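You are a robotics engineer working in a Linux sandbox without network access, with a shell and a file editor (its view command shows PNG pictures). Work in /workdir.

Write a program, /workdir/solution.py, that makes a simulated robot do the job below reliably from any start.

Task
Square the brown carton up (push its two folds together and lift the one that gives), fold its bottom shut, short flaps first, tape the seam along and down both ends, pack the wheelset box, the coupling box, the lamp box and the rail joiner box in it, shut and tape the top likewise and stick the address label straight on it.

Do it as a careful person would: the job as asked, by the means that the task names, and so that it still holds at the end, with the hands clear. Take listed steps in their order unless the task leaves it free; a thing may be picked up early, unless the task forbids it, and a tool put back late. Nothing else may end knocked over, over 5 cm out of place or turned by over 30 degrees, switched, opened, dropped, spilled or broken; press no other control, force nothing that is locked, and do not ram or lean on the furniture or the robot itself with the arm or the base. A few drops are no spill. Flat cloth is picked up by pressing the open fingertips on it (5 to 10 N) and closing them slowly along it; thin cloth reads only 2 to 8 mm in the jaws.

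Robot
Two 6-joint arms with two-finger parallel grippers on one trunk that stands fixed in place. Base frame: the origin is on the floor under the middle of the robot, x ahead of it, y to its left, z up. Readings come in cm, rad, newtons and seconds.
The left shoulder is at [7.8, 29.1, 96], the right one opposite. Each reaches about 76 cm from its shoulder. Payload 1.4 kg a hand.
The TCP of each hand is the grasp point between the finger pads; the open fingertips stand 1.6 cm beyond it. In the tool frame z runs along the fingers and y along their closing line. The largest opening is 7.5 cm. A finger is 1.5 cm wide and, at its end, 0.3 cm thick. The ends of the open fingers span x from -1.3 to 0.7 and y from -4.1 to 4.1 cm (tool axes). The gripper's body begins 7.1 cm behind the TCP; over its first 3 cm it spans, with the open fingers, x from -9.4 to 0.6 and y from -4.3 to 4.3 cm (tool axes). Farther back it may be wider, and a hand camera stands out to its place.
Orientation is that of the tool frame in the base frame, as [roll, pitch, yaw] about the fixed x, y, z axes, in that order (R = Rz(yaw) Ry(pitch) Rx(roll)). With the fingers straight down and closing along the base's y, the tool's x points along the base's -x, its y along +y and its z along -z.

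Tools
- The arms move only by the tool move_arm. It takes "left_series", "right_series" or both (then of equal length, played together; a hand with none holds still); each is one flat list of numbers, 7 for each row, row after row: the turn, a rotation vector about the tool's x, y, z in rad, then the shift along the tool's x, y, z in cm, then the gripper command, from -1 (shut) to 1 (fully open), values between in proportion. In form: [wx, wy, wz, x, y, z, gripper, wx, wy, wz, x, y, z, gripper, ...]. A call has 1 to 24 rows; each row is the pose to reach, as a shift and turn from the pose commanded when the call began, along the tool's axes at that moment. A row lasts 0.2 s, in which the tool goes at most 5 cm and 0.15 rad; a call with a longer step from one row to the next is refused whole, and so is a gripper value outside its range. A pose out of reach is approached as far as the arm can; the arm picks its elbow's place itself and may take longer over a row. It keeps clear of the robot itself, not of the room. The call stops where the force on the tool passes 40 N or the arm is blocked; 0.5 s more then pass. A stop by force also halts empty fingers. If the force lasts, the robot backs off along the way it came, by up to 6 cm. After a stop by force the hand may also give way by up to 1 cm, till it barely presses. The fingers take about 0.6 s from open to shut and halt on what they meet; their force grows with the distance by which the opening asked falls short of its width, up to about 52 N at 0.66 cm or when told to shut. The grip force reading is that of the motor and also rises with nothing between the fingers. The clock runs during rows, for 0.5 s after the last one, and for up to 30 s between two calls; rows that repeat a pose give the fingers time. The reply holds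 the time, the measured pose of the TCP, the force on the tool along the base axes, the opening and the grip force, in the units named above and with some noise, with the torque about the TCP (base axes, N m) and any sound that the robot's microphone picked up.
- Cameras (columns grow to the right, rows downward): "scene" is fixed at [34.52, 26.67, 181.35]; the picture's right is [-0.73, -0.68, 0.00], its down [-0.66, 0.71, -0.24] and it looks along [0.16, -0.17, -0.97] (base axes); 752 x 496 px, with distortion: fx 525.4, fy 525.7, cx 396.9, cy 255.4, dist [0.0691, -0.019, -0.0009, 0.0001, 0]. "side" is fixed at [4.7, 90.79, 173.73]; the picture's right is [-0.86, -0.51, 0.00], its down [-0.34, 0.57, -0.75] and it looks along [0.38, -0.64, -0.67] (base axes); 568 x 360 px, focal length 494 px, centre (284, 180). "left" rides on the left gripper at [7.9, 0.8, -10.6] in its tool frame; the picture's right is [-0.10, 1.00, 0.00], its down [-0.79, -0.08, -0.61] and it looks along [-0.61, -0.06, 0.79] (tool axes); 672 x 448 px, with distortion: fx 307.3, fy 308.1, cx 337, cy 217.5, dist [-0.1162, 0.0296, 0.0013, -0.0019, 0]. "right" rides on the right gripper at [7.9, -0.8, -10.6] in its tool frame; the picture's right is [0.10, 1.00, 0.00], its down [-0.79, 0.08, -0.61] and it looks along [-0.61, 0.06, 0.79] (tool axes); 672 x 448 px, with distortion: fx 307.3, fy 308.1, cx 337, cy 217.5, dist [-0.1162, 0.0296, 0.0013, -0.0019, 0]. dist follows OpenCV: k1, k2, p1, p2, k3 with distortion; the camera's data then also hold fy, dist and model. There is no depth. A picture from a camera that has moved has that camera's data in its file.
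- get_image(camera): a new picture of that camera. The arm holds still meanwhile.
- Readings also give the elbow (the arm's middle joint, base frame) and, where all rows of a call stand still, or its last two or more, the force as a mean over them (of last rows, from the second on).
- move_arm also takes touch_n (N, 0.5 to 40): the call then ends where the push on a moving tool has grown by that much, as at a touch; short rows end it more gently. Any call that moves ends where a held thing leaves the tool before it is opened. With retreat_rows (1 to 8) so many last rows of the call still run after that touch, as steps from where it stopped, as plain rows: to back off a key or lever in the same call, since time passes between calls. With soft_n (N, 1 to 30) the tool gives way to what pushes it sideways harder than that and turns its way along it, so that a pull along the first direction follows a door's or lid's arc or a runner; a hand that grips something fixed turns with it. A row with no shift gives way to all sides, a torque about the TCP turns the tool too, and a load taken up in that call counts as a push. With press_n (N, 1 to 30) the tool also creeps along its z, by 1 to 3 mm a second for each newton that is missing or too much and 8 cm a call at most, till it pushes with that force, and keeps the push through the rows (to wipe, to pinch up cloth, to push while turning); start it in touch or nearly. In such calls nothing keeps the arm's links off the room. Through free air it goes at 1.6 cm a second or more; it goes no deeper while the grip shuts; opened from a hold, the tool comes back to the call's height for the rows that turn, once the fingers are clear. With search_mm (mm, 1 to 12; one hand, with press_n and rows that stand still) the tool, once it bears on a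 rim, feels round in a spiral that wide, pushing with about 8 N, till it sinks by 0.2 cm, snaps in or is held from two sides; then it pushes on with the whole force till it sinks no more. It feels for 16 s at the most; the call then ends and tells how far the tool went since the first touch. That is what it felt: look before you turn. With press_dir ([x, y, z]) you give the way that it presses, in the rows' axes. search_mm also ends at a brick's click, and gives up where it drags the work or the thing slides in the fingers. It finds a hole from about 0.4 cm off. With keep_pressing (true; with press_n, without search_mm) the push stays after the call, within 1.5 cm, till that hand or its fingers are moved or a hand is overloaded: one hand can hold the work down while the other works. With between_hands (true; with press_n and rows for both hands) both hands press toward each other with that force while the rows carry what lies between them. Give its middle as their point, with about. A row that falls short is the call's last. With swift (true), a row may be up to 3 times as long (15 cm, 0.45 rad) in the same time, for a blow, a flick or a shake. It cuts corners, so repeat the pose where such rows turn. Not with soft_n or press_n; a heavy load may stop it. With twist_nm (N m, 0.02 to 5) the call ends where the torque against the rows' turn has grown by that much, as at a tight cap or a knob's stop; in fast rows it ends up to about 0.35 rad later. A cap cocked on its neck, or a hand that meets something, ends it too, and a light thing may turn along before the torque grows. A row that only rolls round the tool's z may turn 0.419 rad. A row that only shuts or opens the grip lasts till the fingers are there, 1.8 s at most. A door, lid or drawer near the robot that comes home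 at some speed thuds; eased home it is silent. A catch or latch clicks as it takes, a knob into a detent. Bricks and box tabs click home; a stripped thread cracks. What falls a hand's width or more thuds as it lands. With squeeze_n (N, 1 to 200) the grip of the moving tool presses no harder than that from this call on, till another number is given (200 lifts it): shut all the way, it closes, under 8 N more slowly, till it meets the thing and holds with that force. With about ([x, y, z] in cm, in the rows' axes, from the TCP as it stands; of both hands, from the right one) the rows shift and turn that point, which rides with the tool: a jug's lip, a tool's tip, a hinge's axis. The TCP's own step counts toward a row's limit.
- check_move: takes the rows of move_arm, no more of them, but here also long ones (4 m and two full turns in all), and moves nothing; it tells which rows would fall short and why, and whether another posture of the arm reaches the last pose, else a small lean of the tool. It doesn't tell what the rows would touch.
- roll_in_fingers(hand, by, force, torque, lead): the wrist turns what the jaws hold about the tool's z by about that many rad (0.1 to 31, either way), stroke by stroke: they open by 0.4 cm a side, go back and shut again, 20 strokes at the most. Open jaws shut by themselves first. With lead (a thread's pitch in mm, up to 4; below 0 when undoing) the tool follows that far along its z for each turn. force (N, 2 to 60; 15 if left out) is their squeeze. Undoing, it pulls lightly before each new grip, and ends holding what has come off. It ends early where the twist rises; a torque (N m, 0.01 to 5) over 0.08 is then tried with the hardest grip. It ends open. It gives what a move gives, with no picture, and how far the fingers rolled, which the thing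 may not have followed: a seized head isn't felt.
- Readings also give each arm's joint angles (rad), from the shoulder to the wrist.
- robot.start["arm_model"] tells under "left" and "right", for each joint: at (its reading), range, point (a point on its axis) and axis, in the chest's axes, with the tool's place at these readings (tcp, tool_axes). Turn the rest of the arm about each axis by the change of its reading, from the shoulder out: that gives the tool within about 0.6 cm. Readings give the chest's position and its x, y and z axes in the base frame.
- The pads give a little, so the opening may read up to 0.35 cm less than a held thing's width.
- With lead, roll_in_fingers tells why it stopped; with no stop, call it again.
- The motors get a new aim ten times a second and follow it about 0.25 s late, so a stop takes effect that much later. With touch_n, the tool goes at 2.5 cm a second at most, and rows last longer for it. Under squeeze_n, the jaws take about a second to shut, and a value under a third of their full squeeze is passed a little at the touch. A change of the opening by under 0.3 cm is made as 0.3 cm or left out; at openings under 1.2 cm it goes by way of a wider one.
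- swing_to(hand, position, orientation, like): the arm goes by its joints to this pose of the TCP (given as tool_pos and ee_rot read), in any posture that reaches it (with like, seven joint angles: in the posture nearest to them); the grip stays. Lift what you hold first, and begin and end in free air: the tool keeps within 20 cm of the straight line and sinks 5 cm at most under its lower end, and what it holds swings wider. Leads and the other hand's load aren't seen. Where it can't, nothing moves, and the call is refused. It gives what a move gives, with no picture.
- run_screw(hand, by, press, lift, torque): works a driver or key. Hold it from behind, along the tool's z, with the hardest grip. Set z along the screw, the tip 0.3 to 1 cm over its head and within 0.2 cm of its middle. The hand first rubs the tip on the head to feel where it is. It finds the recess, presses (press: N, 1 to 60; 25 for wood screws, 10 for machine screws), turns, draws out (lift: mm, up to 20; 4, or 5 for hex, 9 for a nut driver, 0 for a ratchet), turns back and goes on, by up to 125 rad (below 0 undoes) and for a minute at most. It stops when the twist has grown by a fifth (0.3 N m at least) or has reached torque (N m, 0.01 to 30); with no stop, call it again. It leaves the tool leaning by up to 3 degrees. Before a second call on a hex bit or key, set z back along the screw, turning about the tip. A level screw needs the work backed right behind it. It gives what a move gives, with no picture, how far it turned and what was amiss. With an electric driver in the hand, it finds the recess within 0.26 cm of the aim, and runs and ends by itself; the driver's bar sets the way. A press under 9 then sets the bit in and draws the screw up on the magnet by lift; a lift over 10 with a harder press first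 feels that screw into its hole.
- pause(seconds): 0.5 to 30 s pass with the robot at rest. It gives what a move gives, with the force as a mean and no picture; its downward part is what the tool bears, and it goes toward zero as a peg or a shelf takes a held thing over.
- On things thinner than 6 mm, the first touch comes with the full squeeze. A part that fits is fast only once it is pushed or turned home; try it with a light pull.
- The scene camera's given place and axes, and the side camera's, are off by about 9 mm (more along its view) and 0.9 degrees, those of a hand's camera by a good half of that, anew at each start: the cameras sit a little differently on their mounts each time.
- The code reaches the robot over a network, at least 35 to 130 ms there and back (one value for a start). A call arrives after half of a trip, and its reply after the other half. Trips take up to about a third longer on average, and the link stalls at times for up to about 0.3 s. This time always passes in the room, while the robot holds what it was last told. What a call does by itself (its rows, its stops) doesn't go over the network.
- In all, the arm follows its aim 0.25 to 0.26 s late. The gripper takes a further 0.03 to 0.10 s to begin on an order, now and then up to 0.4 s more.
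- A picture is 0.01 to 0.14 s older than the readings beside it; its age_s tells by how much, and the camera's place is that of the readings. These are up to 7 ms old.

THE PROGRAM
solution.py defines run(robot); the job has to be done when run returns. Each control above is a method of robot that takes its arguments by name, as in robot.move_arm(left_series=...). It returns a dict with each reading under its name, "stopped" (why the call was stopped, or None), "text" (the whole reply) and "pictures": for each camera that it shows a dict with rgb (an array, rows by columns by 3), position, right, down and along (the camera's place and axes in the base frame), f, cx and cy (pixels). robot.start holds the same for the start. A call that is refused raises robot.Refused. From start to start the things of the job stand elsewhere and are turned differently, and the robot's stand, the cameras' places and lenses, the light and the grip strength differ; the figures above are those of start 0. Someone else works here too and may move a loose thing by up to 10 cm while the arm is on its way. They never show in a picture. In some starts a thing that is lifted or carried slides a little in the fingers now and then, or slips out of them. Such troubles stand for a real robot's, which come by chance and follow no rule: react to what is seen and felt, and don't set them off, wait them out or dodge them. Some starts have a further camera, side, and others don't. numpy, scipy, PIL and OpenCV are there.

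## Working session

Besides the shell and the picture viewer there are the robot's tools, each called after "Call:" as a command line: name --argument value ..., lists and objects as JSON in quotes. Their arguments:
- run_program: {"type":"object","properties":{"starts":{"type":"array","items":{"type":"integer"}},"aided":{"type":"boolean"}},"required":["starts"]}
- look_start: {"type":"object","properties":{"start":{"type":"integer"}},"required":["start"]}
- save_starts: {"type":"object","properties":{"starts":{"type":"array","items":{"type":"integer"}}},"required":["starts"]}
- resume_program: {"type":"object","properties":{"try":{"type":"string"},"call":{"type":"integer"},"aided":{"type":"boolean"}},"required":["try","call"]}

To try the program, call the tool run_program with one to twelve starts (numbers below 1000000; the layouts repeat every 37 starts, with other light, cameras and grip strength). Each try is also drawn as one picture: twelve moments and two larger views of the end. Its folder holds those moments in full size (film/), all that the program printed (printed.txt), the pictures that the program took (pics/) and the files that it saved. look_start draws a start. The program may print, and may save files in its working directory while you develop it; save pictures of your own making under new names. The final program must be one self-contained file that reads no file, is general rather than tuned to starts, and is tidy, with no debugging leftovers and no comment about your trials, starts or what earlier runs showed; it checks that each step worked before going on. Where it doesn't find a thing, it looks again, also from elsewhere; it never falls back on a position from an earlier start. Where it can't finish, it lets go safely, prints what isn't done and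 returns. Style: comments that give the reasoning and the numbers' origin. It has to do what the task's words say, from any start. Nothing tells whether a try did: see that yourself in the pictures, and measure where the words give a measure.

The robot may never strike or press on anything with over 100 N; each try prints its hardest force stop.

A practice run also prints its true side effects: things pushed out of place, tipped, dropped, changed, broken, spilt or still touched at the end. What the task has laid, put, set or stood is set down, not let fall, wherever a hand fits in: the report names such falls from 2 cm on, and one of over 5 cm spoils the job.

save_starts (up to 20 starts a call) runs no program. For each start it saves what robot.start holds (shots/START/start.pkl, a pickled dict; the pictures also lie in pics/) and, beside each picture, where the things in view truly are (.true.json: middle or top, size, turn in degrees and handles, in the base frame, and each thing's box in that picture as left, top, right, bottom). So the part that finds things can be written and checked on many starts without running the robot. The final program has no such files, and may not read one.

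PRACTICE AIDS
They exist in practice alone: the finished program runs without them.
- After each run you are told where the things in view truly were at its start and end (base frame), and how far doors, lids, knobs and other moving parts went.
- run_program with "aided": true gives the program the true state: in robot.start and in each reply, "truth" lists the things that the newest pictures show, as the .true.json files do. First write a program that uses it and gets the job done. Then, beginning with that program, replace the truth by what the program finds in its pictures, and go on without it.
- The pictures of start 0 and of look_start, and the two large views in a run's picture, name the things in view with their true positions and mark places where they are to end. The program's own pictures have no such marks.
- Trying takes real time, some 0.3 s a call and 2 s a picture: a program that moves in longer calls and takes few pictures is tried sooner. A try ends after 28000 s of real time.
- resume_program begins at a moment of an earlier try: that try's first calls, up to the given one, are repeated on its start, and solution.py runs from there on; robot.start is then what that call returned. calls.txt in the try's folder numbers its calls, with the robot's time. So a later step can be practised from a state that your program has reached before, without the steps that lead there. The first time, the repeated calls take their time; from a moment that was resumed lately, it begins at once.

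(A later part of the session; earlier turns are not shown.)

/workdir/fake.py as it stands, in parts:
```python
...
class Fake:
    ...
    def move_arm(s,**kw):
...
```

View /workdir/runs/106_start1035/film.png

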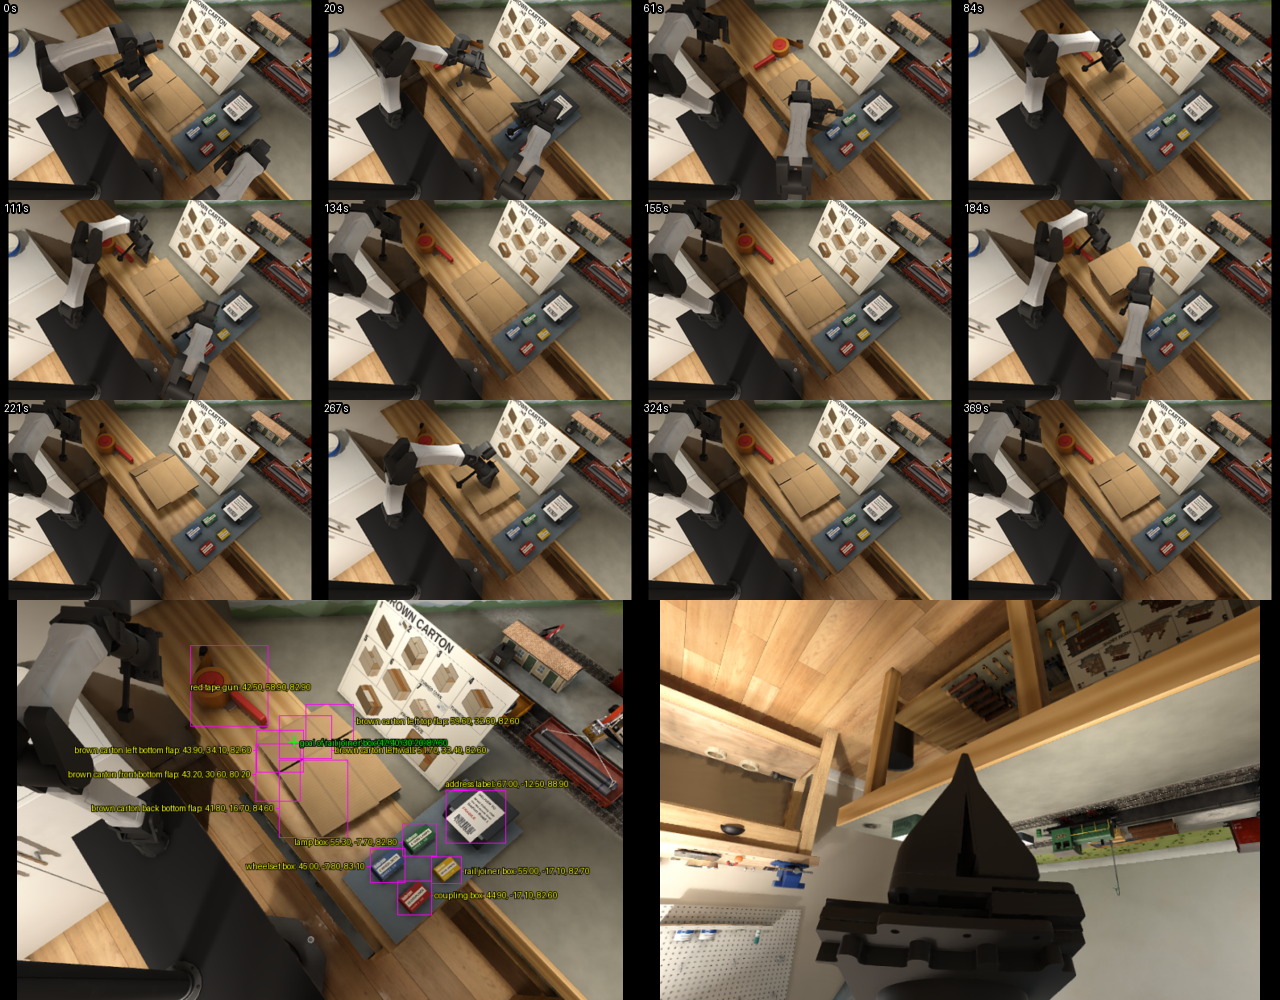

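```bash
cd /workdir; cmp solution.py core.py && echo same; cat dev.py | head -150; cat x10.py | head -60; cat solution_dev.py
for d in runs/105_* runs/106_*; do python3 - $d <<'E'
import sys
L=[l.split() for l in open(sys.argv[1]+'/calls.txt')]
i=[k for k,l in enumerate(L) if l[3]=='pause'][0]
T=[float(l[1]) for l in L]
print(sys.argv[1], i+1, [round(T[k]-T[k-1],1) for k in range(i-11,i+1)])
E
done
```

```text
same
"""Development harness: checkpoints, truth comparison, optional truth override."""
import os, sys, pickle, time, traceback, numpy as np
import core
from core import *
np.set_printoptions(precision=1,suppress=True,linewidth=200)
class Tap:
    "counts calls, keeps the newest truth"
    def __init__(s,robot): s.r=robot; s.start=robot.start; s.n=0; s.T={}; s.fresh={}; s.t=robot.start.get('t',0); s.last=robot.start; s.take(robot.start)
    def take(s,r):
        t=r.get('truth')
        if t is not None:
            things={x['name'].replace('brown carton ',''):x for x in (t.get('things',[]) if isinstance(t,dict) else t)}
            s.T.update(things); s.fresh=things
        if 'left_tool_pos' in r: s.last=r; s.t=r['t']
    def __getattr__(s,k):
        f=getattr(s.r,k)
        if k=='Refused': return f
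        def call(**kw):
            r=f(**kw); s.n+=1; s.take(r)
            if k=='get_image': s.pic=r['pictures'][kw['camera']]
            else:
                odd=[l[:110] for l in r['text'].split('\n') if not l.startswith(('t:','left_','right_','chest','heard: rip','heard: snap','stops so far')) and 'joints allow' not in l and l.strip()]
                if odd: print('   !!',s.n,odd)
            return r
        return call
def true_carton(T,like):
    "Carton from the listed parts, in the attitude of `like`"
    ang=lambda n:T[n]['now'] if n in T else None
    th=next((T[n]['now'] for n in('left wall','right wall') if n in T),None)
    if th is None: th=180-T['back wall']['now'] if 'back wall' in T else 90
    u,v,w=Y,Z,X; d=-u*cos(th)+v*sin(th); P=[];W=[]
    mids={'front':-d*MID_X,'back':d*MID_X,'left':u*MID_Y,'right':-u*MID_Y}
    for k,m in mids.items():
        n='brown carton' if k=='front' else k+' wall'
        if n in T: P.append(m); W.append(T[n]['centre'])
        for e,sg in(('bottom',-1),('top',1)):
            n=f'{k} {e} flap'
            if n in T: P.append(m+w*sg*(4.6 if k in('front','back') else 4.25)); W.append(T[n]['pivot'])
    if len(P)<3: return None
    P,W=np.array(P),np.array(W,float); R=Rotation.align_vectors(W-W.mean(0),P-P.mean(0))[0].as_matrix(); c=W.mean(0)-R@P.mean(0)
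    yaw=bearing(R@u)-90; Q=rz(yaw); own=Q@ry(-90) if like.lying else Q
    e='top' if like.foot_shut else 'bottom'; sg=1 if e=='top' else -1
    tilt=np.degrees(np.arccos(np.clip((R@w*sg)@own[:,2],-1,1))); bk=(R@v)@own[:,0]>0
    f=lambda k,old:T.get(f'{k} {e} flap',{'now':np.nan})['now']
    return Carton(Place(c,yaw),like.lying,like.foot_shut,(th-90)*(1 if bk else -1),f('front' if bk else 'back',like.near),f('back' if bk else 'front',like.far),f('left',like.left),f('right',like.right)),tilt
def brief(c): return '%s %.0f s%.0f n%.0f f%.0f l%.0f r%.0f'%(c.place.p,c.place.yaw,*c[3:8])
TRUE={'board':'spares board','label':'address label','gun':'red tape gun','flat carton':'brown carton'}
class Dev(Job):
    override=False; verbose=True
    def look(s,camera='scene'):
        v=super().look(camera); r=s.robot
        pickle.dump(dict(n=r.n,camera=camera,picture=r.pic,truth=r.fresh,covers=v.covers,eye=v.eye,axes=v.axes,errors=s.errors,joints={h.name:h.joints for h in s.rig.hands},carton=s.carton,places=dict(s.places),stage=getattr(s,'stage',''),by=traceback.extract_stack()[-2].name,
                         hands={h.name:(h.tip,h.R,h.width) for h in s.rig.hands}),open('look_%03d.pkl'%r.n,'wb'))
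        return v
    def calibrate(s,scene):
        super().calibrate(scene); T=s.robot.T; E=[]
        for k,p in s.places.items():
            t=T.get(TRUE.get(k,k))
            if t: E.append((p.p-(t['handles'][0] if k=='gun' else t['centre']))[:2])
        print('   calibrated: things off',np.mean(E,0),'sd',np.std(E,0),'zeros',*[np.degrees(s.errors[h][:6]).round().astype(int) for h in('left','right')])
    def gun_offset(s):
        r=super().gun_offset(); print('    gun offset',r[0].round(2).tolist(),'%.2f'%r[1]); return r
    def see_label(s,seat,up=0):
        r=super().see_label(seat,up); t=s.robot.fresh.get('address label')
        print('## label',s.robot.n,r and (seat.local(r.p)[:2],round(r.yaw-seat.yaw,1)),'true',t and (seat.local(vec(*t['centre'])),round(float(fold_angle(t['yaw']-seat.yaw,90)),1),t['tilt'])); return r
    def draw_box(s,name,ease):
        p=s.places[name]; super().draw_box(name,ease); print('## drew',s.robot.n,name,p.p[:2],round(p.yaw),'->',s.places[name].p[:2],round(s.places[name].yaw),'ease %.1f'%ease(s.places[name]))
    def find_box(s,name):
        n=s.robot.n; super().find_box(name); t=s.robot.T.get(name)
        print('   find_box',name,'calls',s.robot.n-n,'err',(s.places[name].p-t['centre'])[:2])
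    def drag_gun(s,gun): r=super().drag_gun(gun); print('## drag',s.robot.n,r); return r
    def topple_gun(s,gun): r=super().topple_gun(gun); print('## topple',s.robot.n,r); return r
    def hold_gun(s,grip):
        if traceback.extract_stack()[-2].name=='carry_gun': print('## carry',s.robot.n,'grip',grip.p,grip.R[:,2],'width',s.left.width)
        super().hold_gun(grip)
    def clear_hands(s): print('   snag at call',s.robot.n); super().clear_hands()
    def note(s,name,place):
        super().note(name,place); t=s.robot.fresh.get(TRUE.get(name,name))
        if t and s.verbose and traceback.extract_stack()[-2].name=='spot':
            p=t['handles'][0] if name=='gun' else t['centre']; print('   ',name,place.p[:2],round(place.yaw),'err',(place.p-p)[:2])
    def see_carton(s,*unknown):
        like=s.carton
        try: super().see_carton(*unknown); like=s.carton
        except Snag as e:
            if not s.override: raise
            print('   VISION',e)
        t=true_carton(s.robot.fresh,like)
        if t:
            print('   ',s.robot.n,'true',brief(t[0]),'tilt %.0f'%t[1],'| err',(s.carton.place.p-t[0].place.p)[:2],'%.0f'%(s.carton.place.yaw-t[0].place.yaw),*['%s%+.0f'%(k[0],getattr(s.carton,k)-getattr(t[0],k)) for k in unknown])
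            if s.override:
                if t[1]>12: raise Snag('wrong attitude')
                if s.carton.place.differs(t[0].grounded().place,.8,3): s.note_carton(s.carton._replace(place=t[0].place))
                s.note_carton(s.carton._replace(**{k:getattr(t[0],k) for k in unknown if np.isfinite(getattr(t[0],k))}))
LOG=[]
def _send(rig,goals,_orig=Rig.send,**kw):
    h0=Counter(rig.heard)
    try: return _orig(rig,goals,**kw)
    finally:
        tap=rig.robot
        if isinstance(tap,Tap):
            by=[f for f in traceback.extract_stack()[:-1] if f.name not in('move','go','shift','grip','follow','fold','stroke','squeeze','settle')]
            rec=dict(n=tap.n,by=f'{by[-1].name}:{by[-1].lineno}',heard=dict(rig.heard-h0),T=dict(tap.fresh),t=tap.t,carton=getattr(rig,'job',None) and rig.job.carton,
                hands={h.name[0]:dict(goal=goals[h][-1] if h in goals else None,p=h.p,R=h.R,tip=h.tip,cmd=h.command,w=h.width,F=vec(*tap.last[h.name+'_ft_force'])) for h in rig.hands})
            with open('trace.pkl','ab') as f: pickle.dump(rec,f)
Rig.send=_send
def key(r): return np.r_[r['t']*.2,r['left_tool_pos'],r['right_tool_pos']]
class Log:
    "everything goes to log.txt; only snags reach the tool's reply"
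    def __init__(s): s.f=open('log.txt','w'); s.out=sys.stdout; s.line=''; s.stage=''
    def write(s,t):
        s.f.write(t); s.f.flush(); s.line+=t
        while '\n' in s.line:
            l,s.line=s.line.split('\n',1)
            if l.startswith('['): s.stage=l.split(']')[0]+']'
            if l.startswith(('Once','FAILED','end','While','##')): s.out.write(s.stage+' '+l.replace('Once more, since ','').replace('np.float64','').replace('array','')[:220]+'\n')
    def flush(s): pass
def go(robot,*a,**k):
    sys.stdout=log=Log()
    try: go_(robot,*a,**k)
    finally: sys.stdout=log.out
def go_(robot,cls=Dev,until=None,first=None):
    tap=Tap(robot); job=cls(tap); k0=0; t0=time.time()
    if robot.start['t']>0:
        f=min(os.listdir('/workdir/ck'),key=lambda f:length(vec(*map(float,f[:-4].split('_')))-key(robot.start))-1e-10*(os.path.getmtime('/workdir/ck/'+f)-1.79e9))
        k0,tap.n,d=pickle.load(open('/workdir/ck/'+f,'rb')); d['robot']=d['rig'].robot=tap; job.__dict__.update(d)
    job.rig.job=job; JOB[:]=[job]
    for h in job.rig.hands:
        if not hasattr(h,'holds'): h.take(None,(),None)
    for k,(name,step) in enumerate(job.steps()):
        if k<k0: continue
        if k==until: break
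        if k>k0:
            job.rig.pause(.5); job.rig.robot=job.rig.job=None; d={a:b for a,b in job.__dict__.items() if a!='robot'}
            pickle.dump((k,tap.n,d),open('/workdir/ck/'+'_'.join('%.2f'%x for x in key(tap.last))+'.pkl','wb')); job.rig.robot=tap; job.rig.job=job
        print(f'[{k}] call {tap.n} t{tap.t:.0f} {name}'); job.stage=name
        try: job.attempt(step) if hasattr(job,'attempt') else step()
        except Exception as e:
            print('FAILED at call',tap.n,repr(e),[f'{f.name}:{f.lineno}' for f in traceback.extract_tb(e.__traceback__)[1:]])
            if hasattr(job,'give_up'): job.give_up()
            traceback.print_exc(file=sys.stdout); job.look(); job.look('left'); job.look('right')
            t=job.carton and true_carton(tap.T,job.carton)
            if t: print('true',brief(t[0]),t[1])
            break
    print('end call',tap.n,'t',tap.t,'real %.0f s'%(time.time()-t0))
def att(g): return '%s ypr %s'%(g.at(GUN_MIDDLE),Rotation.from_matrix(g.R).as_euler('ZYX',degrees=True).round().astype(int))
def _gun_note(f):
    def g(views,*a,**k):
        r=f(views,*a,**k)
        fr=[x for x in traceback.extract_stack() if x.name in('fetch_gun','carry_gun')]
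        if fr and traceback.extract_stack()[-2].name!='find_gun' and r[0] is not None:
"experiment: every box is let go on its side at the hand-over; two are then wrongly believed to lie flat"
from dev import *
class Tip(Dev):
    def set_box_down(s,hand,goal,place,play):
        s.tipped=getattr(s,'tipped',set()); name=hand.holds; rig=s.rig
        if hand is not s.right or name in s.tipped: return super().set_box_down(hand,goal,place,play)
        s.tipped.add(name); p=vec(*goal.p[:2],BENCH+4.6)
        ways=[turn(place.R@X*np.radians(a))@aim(place.yaw,t) for a in(-72,72,-64,64) for t in(10,25,40)]
        R=rig.choose(hand,ways,lambda R:[Goal(p,R,gap=6),Goal(p+4*Z-4*R[:,2],R,gap=6)],without=('board',),enough=.4)
        if not rig.try_travel({hand:Goal(p+3*Z,R,gap=0)}):
            print('## cannot tip',name); return super().set_box_down(hand,goal,place,play)
        rig.go(hand,Goal(p,R,gap=0),step=1); hand.let_go(); s.note(name,place)
        rig.grip(hand,6); rig.go(hand,Goal(p-5*R[:,2],R),step=1)
    def spot(s,view,name,*a):
        r=super().spot(view,name,*a)
        if name in getattr(s,'tipped',()):
            print('## seen',name,r,s.sizes[name],'true z',s.robot.T[name]['centre'][2])
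            if name in('lamp box','coupling box') and not s.is_packed(name): s.sizes[name]=BOXES[name][1]
        return r
    def grasp_box(s,hand,name,goal):
        super().grasp_box(hand,name,goal); print('## grasped',hand.name,name,hand.width,s.sizes[name])
import sys; sys.path.insert(0,'/workdir')
import dev
def run(robot): dev.go(robot)
runs/105_start1010 68 [2.0, 1.0, 3.1, 1.1, 0.9, 0.8, 0.8, 0.8, 1.0, 1.4, 3.8, 10.6]
runs/105_start1011 69 [2.1, 1.0, 3.7, 1.3, 0.8, 0.8, 0.9, 0.8, 1.0, 1.4, 3.9, 10.6]
runs/105_start1012 69 [2.0, 0.9, 3.5, 1.1, 0.8, 0.8, 0.7, 0.8, 1.1, 1.3, 3.8, 10.6]
runs/105_start1013 70 [2.0, 1.0, 4.9, 1.2, 0.8, 0.8, 0.8, 0.9, 1.0, 1.4, 3.8, 10.6]
runs/105_start1014 70 [2.0, 0.9, 3.1, 1.2, 0.7, 0.8, 0.7, 0.8, 1.0, 1.3, 3.8, 10.6]
runs/105_start1015 68 [3.4, 2.1, 1.1, 3.5, 1.2, 0.8, 0.8, 0.8, 1.1, 1.4, 3.8, 10.6]
runs/105_start1016 80 [2.1, 0.9, 3.4, 1.2, 0.8, 0.8, 0.7, 0.8, 1.0, 1.3, 3.8, 10.5]
runs/105_start1017 92 [2.0, 1.0, 3.1, 1.2, 0.8, 0.8, 0.7, 0.8, 1.0, 1.4, 3.7, 10.6]
runs/105_start1018 89 [3.4, 2.0, 1.0, 4.6, 1.2, 0.8, 0.8, 0.8, 1.0, 1.4, 3.7, 10.6]
runs/105_start1019 70 [2.0, 0.9, 3.3, 1.2, 0.7, 0.8, 0.8, 0.7, 1.0, 1.4, 3.7, 10.6]
runs/105_start1020 70 [2.0, 0.9, 5.2, 1.1, 0.7, 0.8, 0.7, 0.7, 1.0, 1.3, 3.8, 10.5]
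runs/105_start1021 68 [2.0, 1.0, 4.2, 1.2, 0.8, 0.8, 0.9, 0.8, 1.0, 1.4, 3.9, 10.6]
runs/106_start1022 71 [1.0, 6.0, 1.7, 1.2, 0.8, 0.7, 0.8, 0.8, 0.9, 1.4, 3.8, 10.5]
runs/106_start1023 70 [2.0, 1.0, 3.1, 1.2, 0.8, 0.8, 0.7, 0.8, 1.0, 1.4, 3.8, 10.6]
runs/106_start1024 70 [3.4, 2.0, 0.9, 3.8, 1.2, 0.8, 0.8, 0.7, 1.0, 1.4, 3.8, 10.6]
runs/106_start1025 71 [2.1, 1.0, 3.6, 1.2, 0.8, 0.8, 0.8, 0.8, 1.0, 1.4, 3.9, 10.6]
runs/106_start1026 69 [2.0, 1.0, 3.0, 1.2, 0.8, 0.8, 0.8, 0.7, 1.0, 1.4, 3.9, 10.5]
runs/106_start1027 70 [2.0, 0.9, 4.6, 1.2, 0.8, 0.9, 0.8, 0.7, 1.0, 1.4, 3.8, 10.5]
runs/106_start1028 68 [3.4, 2.0, 1.0, 3.7, 1.2, 0.8, 0.8, 0.8, 1.0, 1.4, 3.8, 10.6]
runs/106_start1029 69 [1.9, 1.0, 3.2, 1.1, 0.8, 0.8, 0.8, 0.7, 1.0, 1.4, 3.8, 10.5]
runs/106_start1031 91 [2.1, 1.0, 3.5, 1.2, 0.8, 0.8, 0.8, 0.9, 1.0, 1.4, 3.8, 10.6]
runs/106_start1032 68 [3.3, 2.0, 1.0, 3.7, 1.2, 1.0, 0.7, 0.8, 1.0, 1.3, 3.8, 10.6]
runs/106_start1034 70 [2.0, 1.1, 3.1, 1.3, 0.8, 0.9, 0.8, 0.8, 1.0, 1.6, 3.8, 10.8]
runs/106_start1035 88 [2.1, 3.5, 2.1, 1.0, 4.3, 1.2, 0.9, 0.8, 1.0, 1.5, 4.0, 10.6]
```

```bash
cd /workdir; sed -n 1,128p src/c_rig.py
```

```text
# ---------------------------------------------------------------------------------------
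# Moving the hands
# ---------------------------------------------------------------------------------------

WIDE = 7.5          # the largest opening
NOTHING = vec(0, 0, 0)

# A waypoint: where the hand's working point is to be, the tool's axes, the force that the
# point is to exert there, and the opening (None leaves it as it is).
Goal = namedtuple("Goal", "p R push gap", defaults=(NOTHING, None))


class Hand:
    def __init__(self, name, side):
        self.name, self.side = name, side
        self.arm = Arm(side)      # as it truly is, once it has been calibrated
        self.nominal = Arm(side)  # as the robot takes it to be
        self.gap = WIDE           # the opening last asked for
        self.point = NOTHING      # the working point, in the tool's axes from the fingertips
        self.source = None        # where it took a box from
        self.take(None, (), None)

    def take(self, name, cargo, refuge, weight=(NOTHING, NOTHING)):
        """Cargo is the thing as balls; the refuge a goal where it is out of the way."""
        self.holds, self.cargo, self.refuge, self.weight = name, cargo, refuge, weight

    def let_go(self):
        self.take(None, (), None)
        self.work_with(NOTHING)

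    def read(self, reply):
        R = Rotation.from_euler("xyz", reply[self.name + "_ee_rot"]).as_matrix()
        self.reading = vec(*reply[self.name + "_tool_pos"]) + TIP * R[:, 2], R
        self.joints = self.nominal.inverse(*self.reading)[0]
        self.tip, self.R = self.arm.forward(self.joints)[:2]
        self.width = reply[self.name + "_gripper_width"]

    def correct(self, errors):
        self.arm = Arm(self.side, errors)
        self.tip, self.R = self.arm.forward(self.joints)[:2]
        self.goal = Goal(self.p, self.R)

    @property
    def p(self):
        """Where the working point is, by the readings."""
        return self.tip + self.R @ self.point

    def restart(self):
        """The robot takes the measured pose as its new command after a stop."""
        self.command = self.reading
        self.goal = Goal(self.p, self.R)

    def recover_command(self):
        """A hand that was bearing on something springs away after a stop, so its reading
        was not its command. In free air the two agree, but for some millimetres."""
        p, R = self.command_for(Goal(self.p, self.R))
        if length(p - self.command[0]) > 0.6 or length(rotvec(R.T @ self.command[1])) > 0.035:
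            self.command, self.goal = (p, R), Goal(self.p, self.R)

    def joints_for(self, goal):
        return self.arm.inverse(goal.p - goal.R @ self.point, goal.R)

    def work_with(self, point):
        self.goal = self.goal._replace(p=self.goal.p + self.goal.R @ (point - self.point))
        self.point = point

    def command_for(self, goal):
        joints, room = self.joints_for(goal)
        if room < -0.15:
            raise Snag(f"the {self.name} hand can't reach {goal.p.round()}")
        return self.nominal.forward(self.arm.brace(joints, [self.weight, (self.point, -goal.push)]))[:2]

    def bulk(self, joints, gap=None):
        return self.arm.bulk(joints, self.gap if gap is None else gap, self.cargo)

    def eases(self, goals, blocks, cargo=()):
        """For a table of goals: 1 where the arm has 8 degrees of room in its joints and 1.5 cm
        of air; less as it gets tight, below 0 where it doesn't work."""
        joints, room = self.joints_for(goals)
        ease = np.minimum(np.degrees(room) / 8, 1)
        for some in np.array_split(np.flatnonzero(ease > -1), len(ease) // 150 + 1):
            middles, radii = self.arm.bulk(joints[some], goals.gap, cargo)
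            ease[some] = np.minimum(ease[some], (distances(middles, blocks) - radii[:, None]).min((1, 2)) / 1.5)
        return ease

    def covers(self):
        """Blocks that stand for this arm where it may hide something from a camera."""
        links = self.arm.forward(self.joints)[2]
        upper = np.linspace(self.arm.turret, links[0], 5)
        parts = [((-4.4, 0, -11), (5.5, 5.5, 3)), ((-4.4, 0, -18), (3.6, 3.6, 4)),
                 ((5.5, 0, -13.2), (5.2, 2, 2))]
        for y in (-self.width / 2 - 0.5, self.width / 2 + 0.5):
            parts += [((-1.5, y, -1.5), (2.5, 0.7, 1.7)), ((-3.5, y, -5.5), (4.5, 1.5, 2.5))]
        return ([Block(self.tip + self.R @ middle, self.R, vec(*half)) for middle, half in parts]
                + [Block(p, LEVEL, vec(3.8, 3.8, 3.8)) for p in (*links, *upper)])


class Rig:
    """The two arms, and what they have to keep clear of."""

    def __init__(self, robot):
        self.robot = robot
        self.left, self.right = self.hands = Hand("left", 1), Hand("right", -1)
        self.obstacles = {}
        self.heard = Counter()
        self.read(robot.start)
        for hand in self.hands:
            hand.restart()

    def read(self, reply):
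        for hand in self.hands:
            hand.read(reply)
        for sounds in re.findall(r"heard: (.*)", reply["text"]):
            self.heard.update(re.findall(r"\w+", sounds))

    def other(self, hand):
        return self.right if hand is self.left else self.left

    def blocks(self, without=()):
        return [b for name, group in self.obstacles.items() if name not in without for b in group]

    def pause(self, seconds):
        self.read(self.robot.pause(seconds=seconds))

    def send(self, goals, **options):
        """Plays one row for each goal."""
```

```bash
cd /workdir; cat > solution.py <<'E'
import numpy as np
from scipy.spatial.transform import Rotation
def show(r,tag):
    print(tag,'L',r['left_tool_pos'],r['left_ft_force'],'R',r['right_tool_pos'],r['right_ft_force'])
    t=r.get('truth')
    if t is not None:
        for x in (t.get('things',[]) if isinstance(t,dict) else t):
            if x['name'] in('brown carton','brown carton back wall','brown carton left wall','brown carton right wall'): print('    ',x['name'],x['centre'],x.get('now'),x.get('tilt'))
def run(robot):
    r=robot.start; show(r,'start'); print(r['text'][-300:])
    show(robot.get_image(camera='side'),'pic')
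    for k in range(5):
        R=Rotation.from_euler('xyz',r['left_ee_rot']).as_matrix()
        d=R.T@np.array([0,0,-.4])
        r=robot.move_arm(left_series=[0,0,0,*map(float,d),-1]); show(r,'down %d'%k)
    show(robot.get_image(camera='side'),'pic')
E
```

```text
(no output)
```

Call:
resume_program --try "106_start1035" --call 84 --aided true

```text
start 1035: the program crashed; ended at 192 s after 1 calls; force stops 0; side effects: carton right is still touched; carton back is still touched; picture: runs/107_start1035/film.png
truly, at the start (base frame, cm): wheelset box middle [45.0, -7.7, 83.1], turned 0.0 degrees; brown carton inside top [44.0, 25.5, 87.6], turned -90.0 degrees; coupling box middle [44.9, -17.1, 82.6], turned 2.0 degrees; lamp box middle [55.3, -7.7, 82.8], turned -2.0 degrees; rail joiner box middle [55.0, -17.1, 82.7], turned -2.0 degrees; address label middle [67.0, -12.5, 88.9], turned -90.0 degrees; brown carton front bottom flap middle [39.7, 25.5, 80.2], turned to 0.0 degrees (shut 90.0, open 0.0); brown carton left bottom flap middle [40.1, 28.8, 80.8], turned to 0.0 degrees (shut 90.0, open 0.0); spares board middle [56.0, -12.5, 80.7], turned -90.0 degrees; brown carton back bottom flap middle [39.7, 11.0, 81.1], turned to 0.0 degrees (shut 90.0, open 0.0); brown carton left wall middle [48.0, 28.8, 80.8], turned to 2.0 degrees (shut 90.0, open 0.0); brown carton right bottom flap middle [40.1, 7.7, 80.4], turned to -0.0 degrees (shut 90.0, open 0.0); brown carton back wall middle [48.0, 11.0, 81.1], turned to 178.0 degrees (shut 90.0, open 0.0); brown carton right wall middle [48.0, 7.7, 80.4], turned to 2.0 degrees (shut 90.0, open 0.0); brown carton left top flap middle [55.9, 28.8, 80.8], turned to 0.0 degrees (shut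 90.0, open 0.0); brown carton front top flap middle [56.3, 25.5, 80.2], turned to 0.0 degrees (shut 90.0, open 0.0)
truly, at the end (base frame, cm): brown carton middle [51.0, 26.7, 80.2], turned -95.0 degrees; wheelset box middle [45.0, -7.8, 83.1], turned 0.0 degrees; brown carton inside top [47.0, 27.1, 87.6], turned -95.0 degrees; coupling box middle [44.9, -17.1, 82.6], turned 2.0 degrees; lamp box middle [55.3, -7.7, 82.8], turned -2.0 degrees; rail joiner box middle [55.0, -17.1, 82.7], turned -2.0 degrees; address label middle [67.0, -12.5, 88.9], turned -90.0 degrees; brown carton back wall middle [51.0, 26.9, 95.0], turned to 89.2 degrees (shut 90.0, open 0.0); brown carton back bottom flap middle [42.8, 27.7, 95.0], turned to 0.0 degrees (shut 90.0, open 0.0); brown carton right wall middle [50.0, 16.2, 87.6], turned to 90.8 degrees (shut 90.0, open 0.0); brown carton back top flap middle [59.2, 26.1, 95.0], turned to 0.0 degrees (shut 90.0, open 0.0); brown carton right bottom flap middle [42.1, 16.9, 87.6], turned to 0.0 degrees (shut 90.0, open 0.0); brown carton right top flap middle [57.8, 15.4, 87.6], turned to 0.0 degrees (shut 90.0, open 0.0); brown carton left wall middle [52.0, 37.4, 87.6], turned to 90.8 degrees (shut 90.0, open 0.0); brown carton left bottom flap middle [44.2, 38.2, 87.6], turned to 0.0 degrees (shut 90.0, open 0.0); brown carton left top flap middle [59.8, 36.7, 87.6], turned to 0.0 degrees (shut 90.0, open 0.0)
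truly, parts that move: brown carton front bottom flap turns from 90 (shut) to 0 (open) degrees: 0 at the start, 0 to 0.1 on the way, 0.1 at the end; brown carton left bottom flap turns from 90 (shut) to 0 (open) degrees: 0 at the start, 0 to 0 on the way, 0 at the end; brown carton back bottom flap turns from 90 (shut) to 0 (open) degrees: 0 at the start, 0 to 0 on the way, 0 at the end; brown carton left wall turns from 90 (shut) to 0 (open) degrees: 2 at the start, 2 to 90.8 on the way, 90.8 at the end; brown carton right bottom flap turns from 90 (shut) to 0 (open) degrees: -0 at the start, -0 to -0 on the way, 0 at the end; brown carton back wall turns from 90 (shut) to 0 (open) degrees: 178 at the start, 89.2 to 178 on the way, 89.2 at the end; brown carton right wall turns from 90 (shut) to 0 (open) degrees: 2 at the start, 2 to 90.8 on the way, 90.8 at the end; brown carton left top flap turns from 90 (shut) to 0 (open) degrees: 0 at the start, 0 to 0 on the way, 0 at the end
start L [50.0, 25.56, 97.73] [0.5, 0.4, 0.2] R [48.12, 16.2, 97.88] [-0.4, -1.8, 13.0]
     brown carton back wall [51.0, 26.9, 95.0] 89.2 None
     brown carton right wall [50.0, 16.2, 87.6] 90.8 None
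     brown carton left wall [52.0, 37.4, 87.6] 90.8 None
t_grasp_force: 44.8
right_joint angles: [0.744, 0.731, 0.0, 1.159, 0.264, 1.391, 0.63]
right_elbow: [20.51, -16.69, 115.7]
left joints allow a turn about the tool's z of: [1.92, -2.094]
chest position: [-0.02, -0.02, 96.0]
chest axes: [[1.0, 0.0, 0.0002], [0.0, 1.0, 0.0001], [-0.0002, -0.0001, 1.0]]
Traceback (most recent call last):
  File "solution.py", line 11, in run
    show(robot.get_image(camera='side'),'pic')
    ~~~~^^^^^^^^^^^^^^^^^^^^^^^^^^^^^^^^^^^^^^
  File "solution.py", line 4, in show
    print(tag,'L',r['left_tool_pos'],r['left_ft_force'],'R',r['right_tool_pos'],r['right_ft_force'])
                  ~^^^^^^^^^^^^^^^^^
KeyError: 'left_tool_pos'
```

```bash
cd /workdir; sed -i "s/    print(tag,'L'/    if 'left_tool_pos' in r: print(tag,'L'/" solution.py
```

```text
(no output)
```

Call:
resume_program --try "106_start1035" --call 84 --aided true

```text
start 1035: the program ran to its end; ended at 196 s after 7 calls; force stops 0; side effects: carton right is still touched; carton back is still touched; picture: runs/108_start1035/film.png
truly, at the start (base frame, cm): wheelset box middle [45.0, -7.7, 83.1], turned 0.0 degrees; brown carton inside top [44.0, 25.5, 87.6], turned -90.0 degrees; coupling box middle [44.9, -17.1, 82.6], turned 2.0 degrees; lamp box middle [55.3, -7.7, 82.8], turned -2.0 degrees; rail joiner box middle [55.0, -17.1, 82.7], turned -2.0 degrees; address label middle [67.0, -12.5, 88.9], turned -90.0 degrees; brown carton front bottom flap middle [39.7, 25.5, 80.2], turned to 0.0 degrees (shut 90.0, open 0.0); brown carton left bottom flap middle [40.1, 28.8, 80.8], turned to 0.0 degrees (shut 90.0, open 0.0); spares board middle [56.0, -12.5, 80.7], turned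 -90.0 degrees; brown carton back bottom flap middle [39.7, 11.0, 81.1], turned to 0.0 degrees (shut 90.0, open 0.0); brown carton left wall middle [48.0, 28.8, 80.8], turned to 2.0 degrees (shut 90.0, open 0.0); brown carton right bottom flap middle [40.1, 7.7, 80.4], turned to -0.0 degrees (shut 90.0, open 0.0); brown carton back wall middle [48.0, 11.0, 81.1], turned to 178.0 degrees (shut 90.0, open 0.0); brown carton right wall middle [48.0, 7.7, 80.4], turned to 2.0 degrees (shut 90.0, open 0.0); brown carton left top flap middle [55.9, 28.8, 80.8], turned to 0.0 degrees (shut 90.0, open 0.0); brown carton front top flap middle [56.3, 25.5, 80.2], turned to 0.0 degrees (shut 90.0, open 0.0)
truly, at the end (base frame, cm): brown carton middle [51.0, 26.7, 80.2], turned -95.0 degrees; wheelset box middle [45.0, -7.8, 83.1], turned 0.0 degrees; coupling box middle [44.9, -17.1, 82.6], turned 2.0 degrees; lamp box middle [55.3, -7.7, 82.8], turned -2.0 degrees; rail joiner box middle [55.0, -17.1, 82.7], turned -2.0 degrees; address label middle [67.0, -12.5, 88.9], turned -90.0 degrees; brown carton back wall middle [51.0, 26.5, 95.0], turned to 90.9 degrees (shut 90.0, open 0.0); brown carton back bottom flap middle [42.8, 27.3, 95.0], turned to 0.0 degrees (shut 90.0, open 0.0); brown carton right wall middle [50.0, 16.0, 87.6], turned to 89.1 degrees (shut 90.0, open 0.0); brown carton back top flap middle [59.2, 25.7, 95.0], turned to 0.0 degrees (shut 90.0, open 0.0); brown carton right bottom flap middle [42.1, 16.7, 87.6], turned to 0.0 degrees (shut 90.0, open 0.0); brown carton right top flap middle [57.8, 15.2, 87.6], turned to 0.0 degrees (shut 90.0, open 0.0); brown carton left wall middle [52.0, 37.2, 87.6], turned to 89.1 degrees (shut 90.0, open 0.0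); brown carton left bottom flap middle [44.2, 38.0, 87.6], turned to 0.0 degrees (shut 90.0, open 0.0); brown carton left top flap middle [59.8, 36.5, 87.6], turned to 0.0 degrees (shut 90.0, open 0.0); brown carton front bottom flap middle [42.8, 27.5, 80.2], turned to 0.1 degrees (shut 90.0, open 0.0)
truly, parts that move: brown carton front bottom flap turns from 90 (shut) to 0 (open) degrees: 0 at the start, 0 to 0.1 on the way, 0.1 at the end; brown carton left bottom flap turns from 90 (shut) to 0 (open) degrees: 0 at the start, 0 to 0 on the way, 0 at the end; brown carton back bottom flap turns from 90 (shut) to 0 (open) degrees: 0 at the start, 0 to 0 on the way, 0 at the end; brown carton left wall turns from 90 (shut) to 0 (open) degrees: 2 at the start, 2 to 90.8 on the way, 89.1 at the end; brown carton right bottom flap turns from 90 (shut) to 0 (open) degrees: -0 at the start, -0 to -0 on the way, 0 at the end; brown carton back wall turns from 90 (shut) to 0 (open) degrees: 178 at the start, 89.2 to 178 on the way, 90.9 at the end; brown carton right wall turns from 90 (shut) to 0 (open) degrees: 2 at the start, 2 to 90.8 on the way, 89.1 at the end; brown carton left top flap turns from 90 (shut) to 0 (open) degrees: 0 at the start, 0 to 0 on the way, 0 at the end
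-0.4, -1.8, 13.0]
     brown carton [51.0, 26.7, 80.2] None 0
     brown carton back wall [51.0, 26.9, 95.0] 89.2 None
     brown carton right wall [50.0, 16.2, 87.6] 90.8 None
     brown carton left wall [52.0, 37.4, 87.6] 90.8 None
t_grasp_force: 44.8
right_joint angles: [0.744, 0.731, 0.0, 1.159, 0.264, 1.391, 0.63]
right_elbow: [20.51, -16.69, 115.7]
left joints allow a turn about the tool's z of: [1.92, -2.094]
chest position: [-0.02, -0.02, 96.0]
chest axes: [[1.0, 0.0, 0.0002], [0.0, 1.0, 0.0001], [-0.0002, -0.0001, 1.0]]
     brown carton [51.0, 26.7, 80.2] None 0
     brown carton back wall [51.0, 26.9, 95.0] 89.2 None
     brown carton right wall [50.0, 16.2, 87.6] 90.8 None
     brown carton left wall [52.0, 37.4, 87.6] 90.8 None
down 0 L [49.96, 25.55, 97.3] [0.9, 0.1, 2.5] R [48.12, 16.2, 97.87] [-0.9, -2.5, 13.5]
     brown carton [51.0, 26.7, 80.2] None 0
     brown carton back wall [51.0, 26.9, 95.0] 89.2 None
     brown carton right wall [50.0, 16.2, 87.6] 90.8 None
     brown carton left wall [52.0, 37.4, 87.6] 90.8 None
down 1 L [49.96, 25.44, 97.21] [1.2, 0.7, 7.9] R [48.13, 16.19, 97.86] [-1.3, -2.8, 13.4]
     brown carton [51.0, 26.7, 80.2] None 0
     brown carton back wall [51.0, 26.9, 95.0] 89.3 None
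     brown carton right wall [50.0, 16.2, 87.6] 90.7 None
     brown carton left wall [52.0, 37.4, 87.6] 90.7 None
down 2 L [49.94, 25.35, 97.09] [-1.2, 3.1, 11.7] R [48.14, 16.16, 97.85] [-0.8, -3.6, 14.3]
     brown carton [51.0, 26.7, 80.2] None 0
     brown carton back wall [51.0, 26.8, 95.0] 89.5 None
     brown carton right wall [50.0, 16.1, 87.6] 90.5 None
     brown carton left wall [52.0, 37.4, 87.6] 90.5 None
down 3 L [49.96, 25.33, 97.02] [-2.7, 3.4, 15.8] R [48.17, 16.12, 97.86] [-1.2, -4.2, 15.7]
     brown carton [51.0, 26.7, 80.2] None 0
     brown carton back wall [51.0, 26.7, 95.0] 89.9 None
     brown carton right wall [50.0, 16.1, 87.6] 90.1 None
     brown carton left wall [52.0, 37.4, 87.6] 90.1 None
down 4 L [49.92, 25.12, 96.9] [-4.0, 4.0, 19.5] R [48.22, 15.95, 97.82] [-1.2, -5.3, 15.4]
     brown carton [51.0, 26.7, 80.2] None 0
     brown carton back wall [51.0, 26.5, 95.0] 90.9 None
     brown carton right wall [50.0, 16.0, 87.6] 89.2 None
     brown carton left wall [52.0, 37.2, 87.6] 89.2 None
     brown carton [51.0, 26.7, 80.2] None 0
     brown carton back wall [51.0, 26.5, 95.0] 90.9 None
     brown carton right wall [50.0, 16.0, 87.6] 89.1 None
     brown carton left wall [52.0, 37.2, 87.6] 89.1 None
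```

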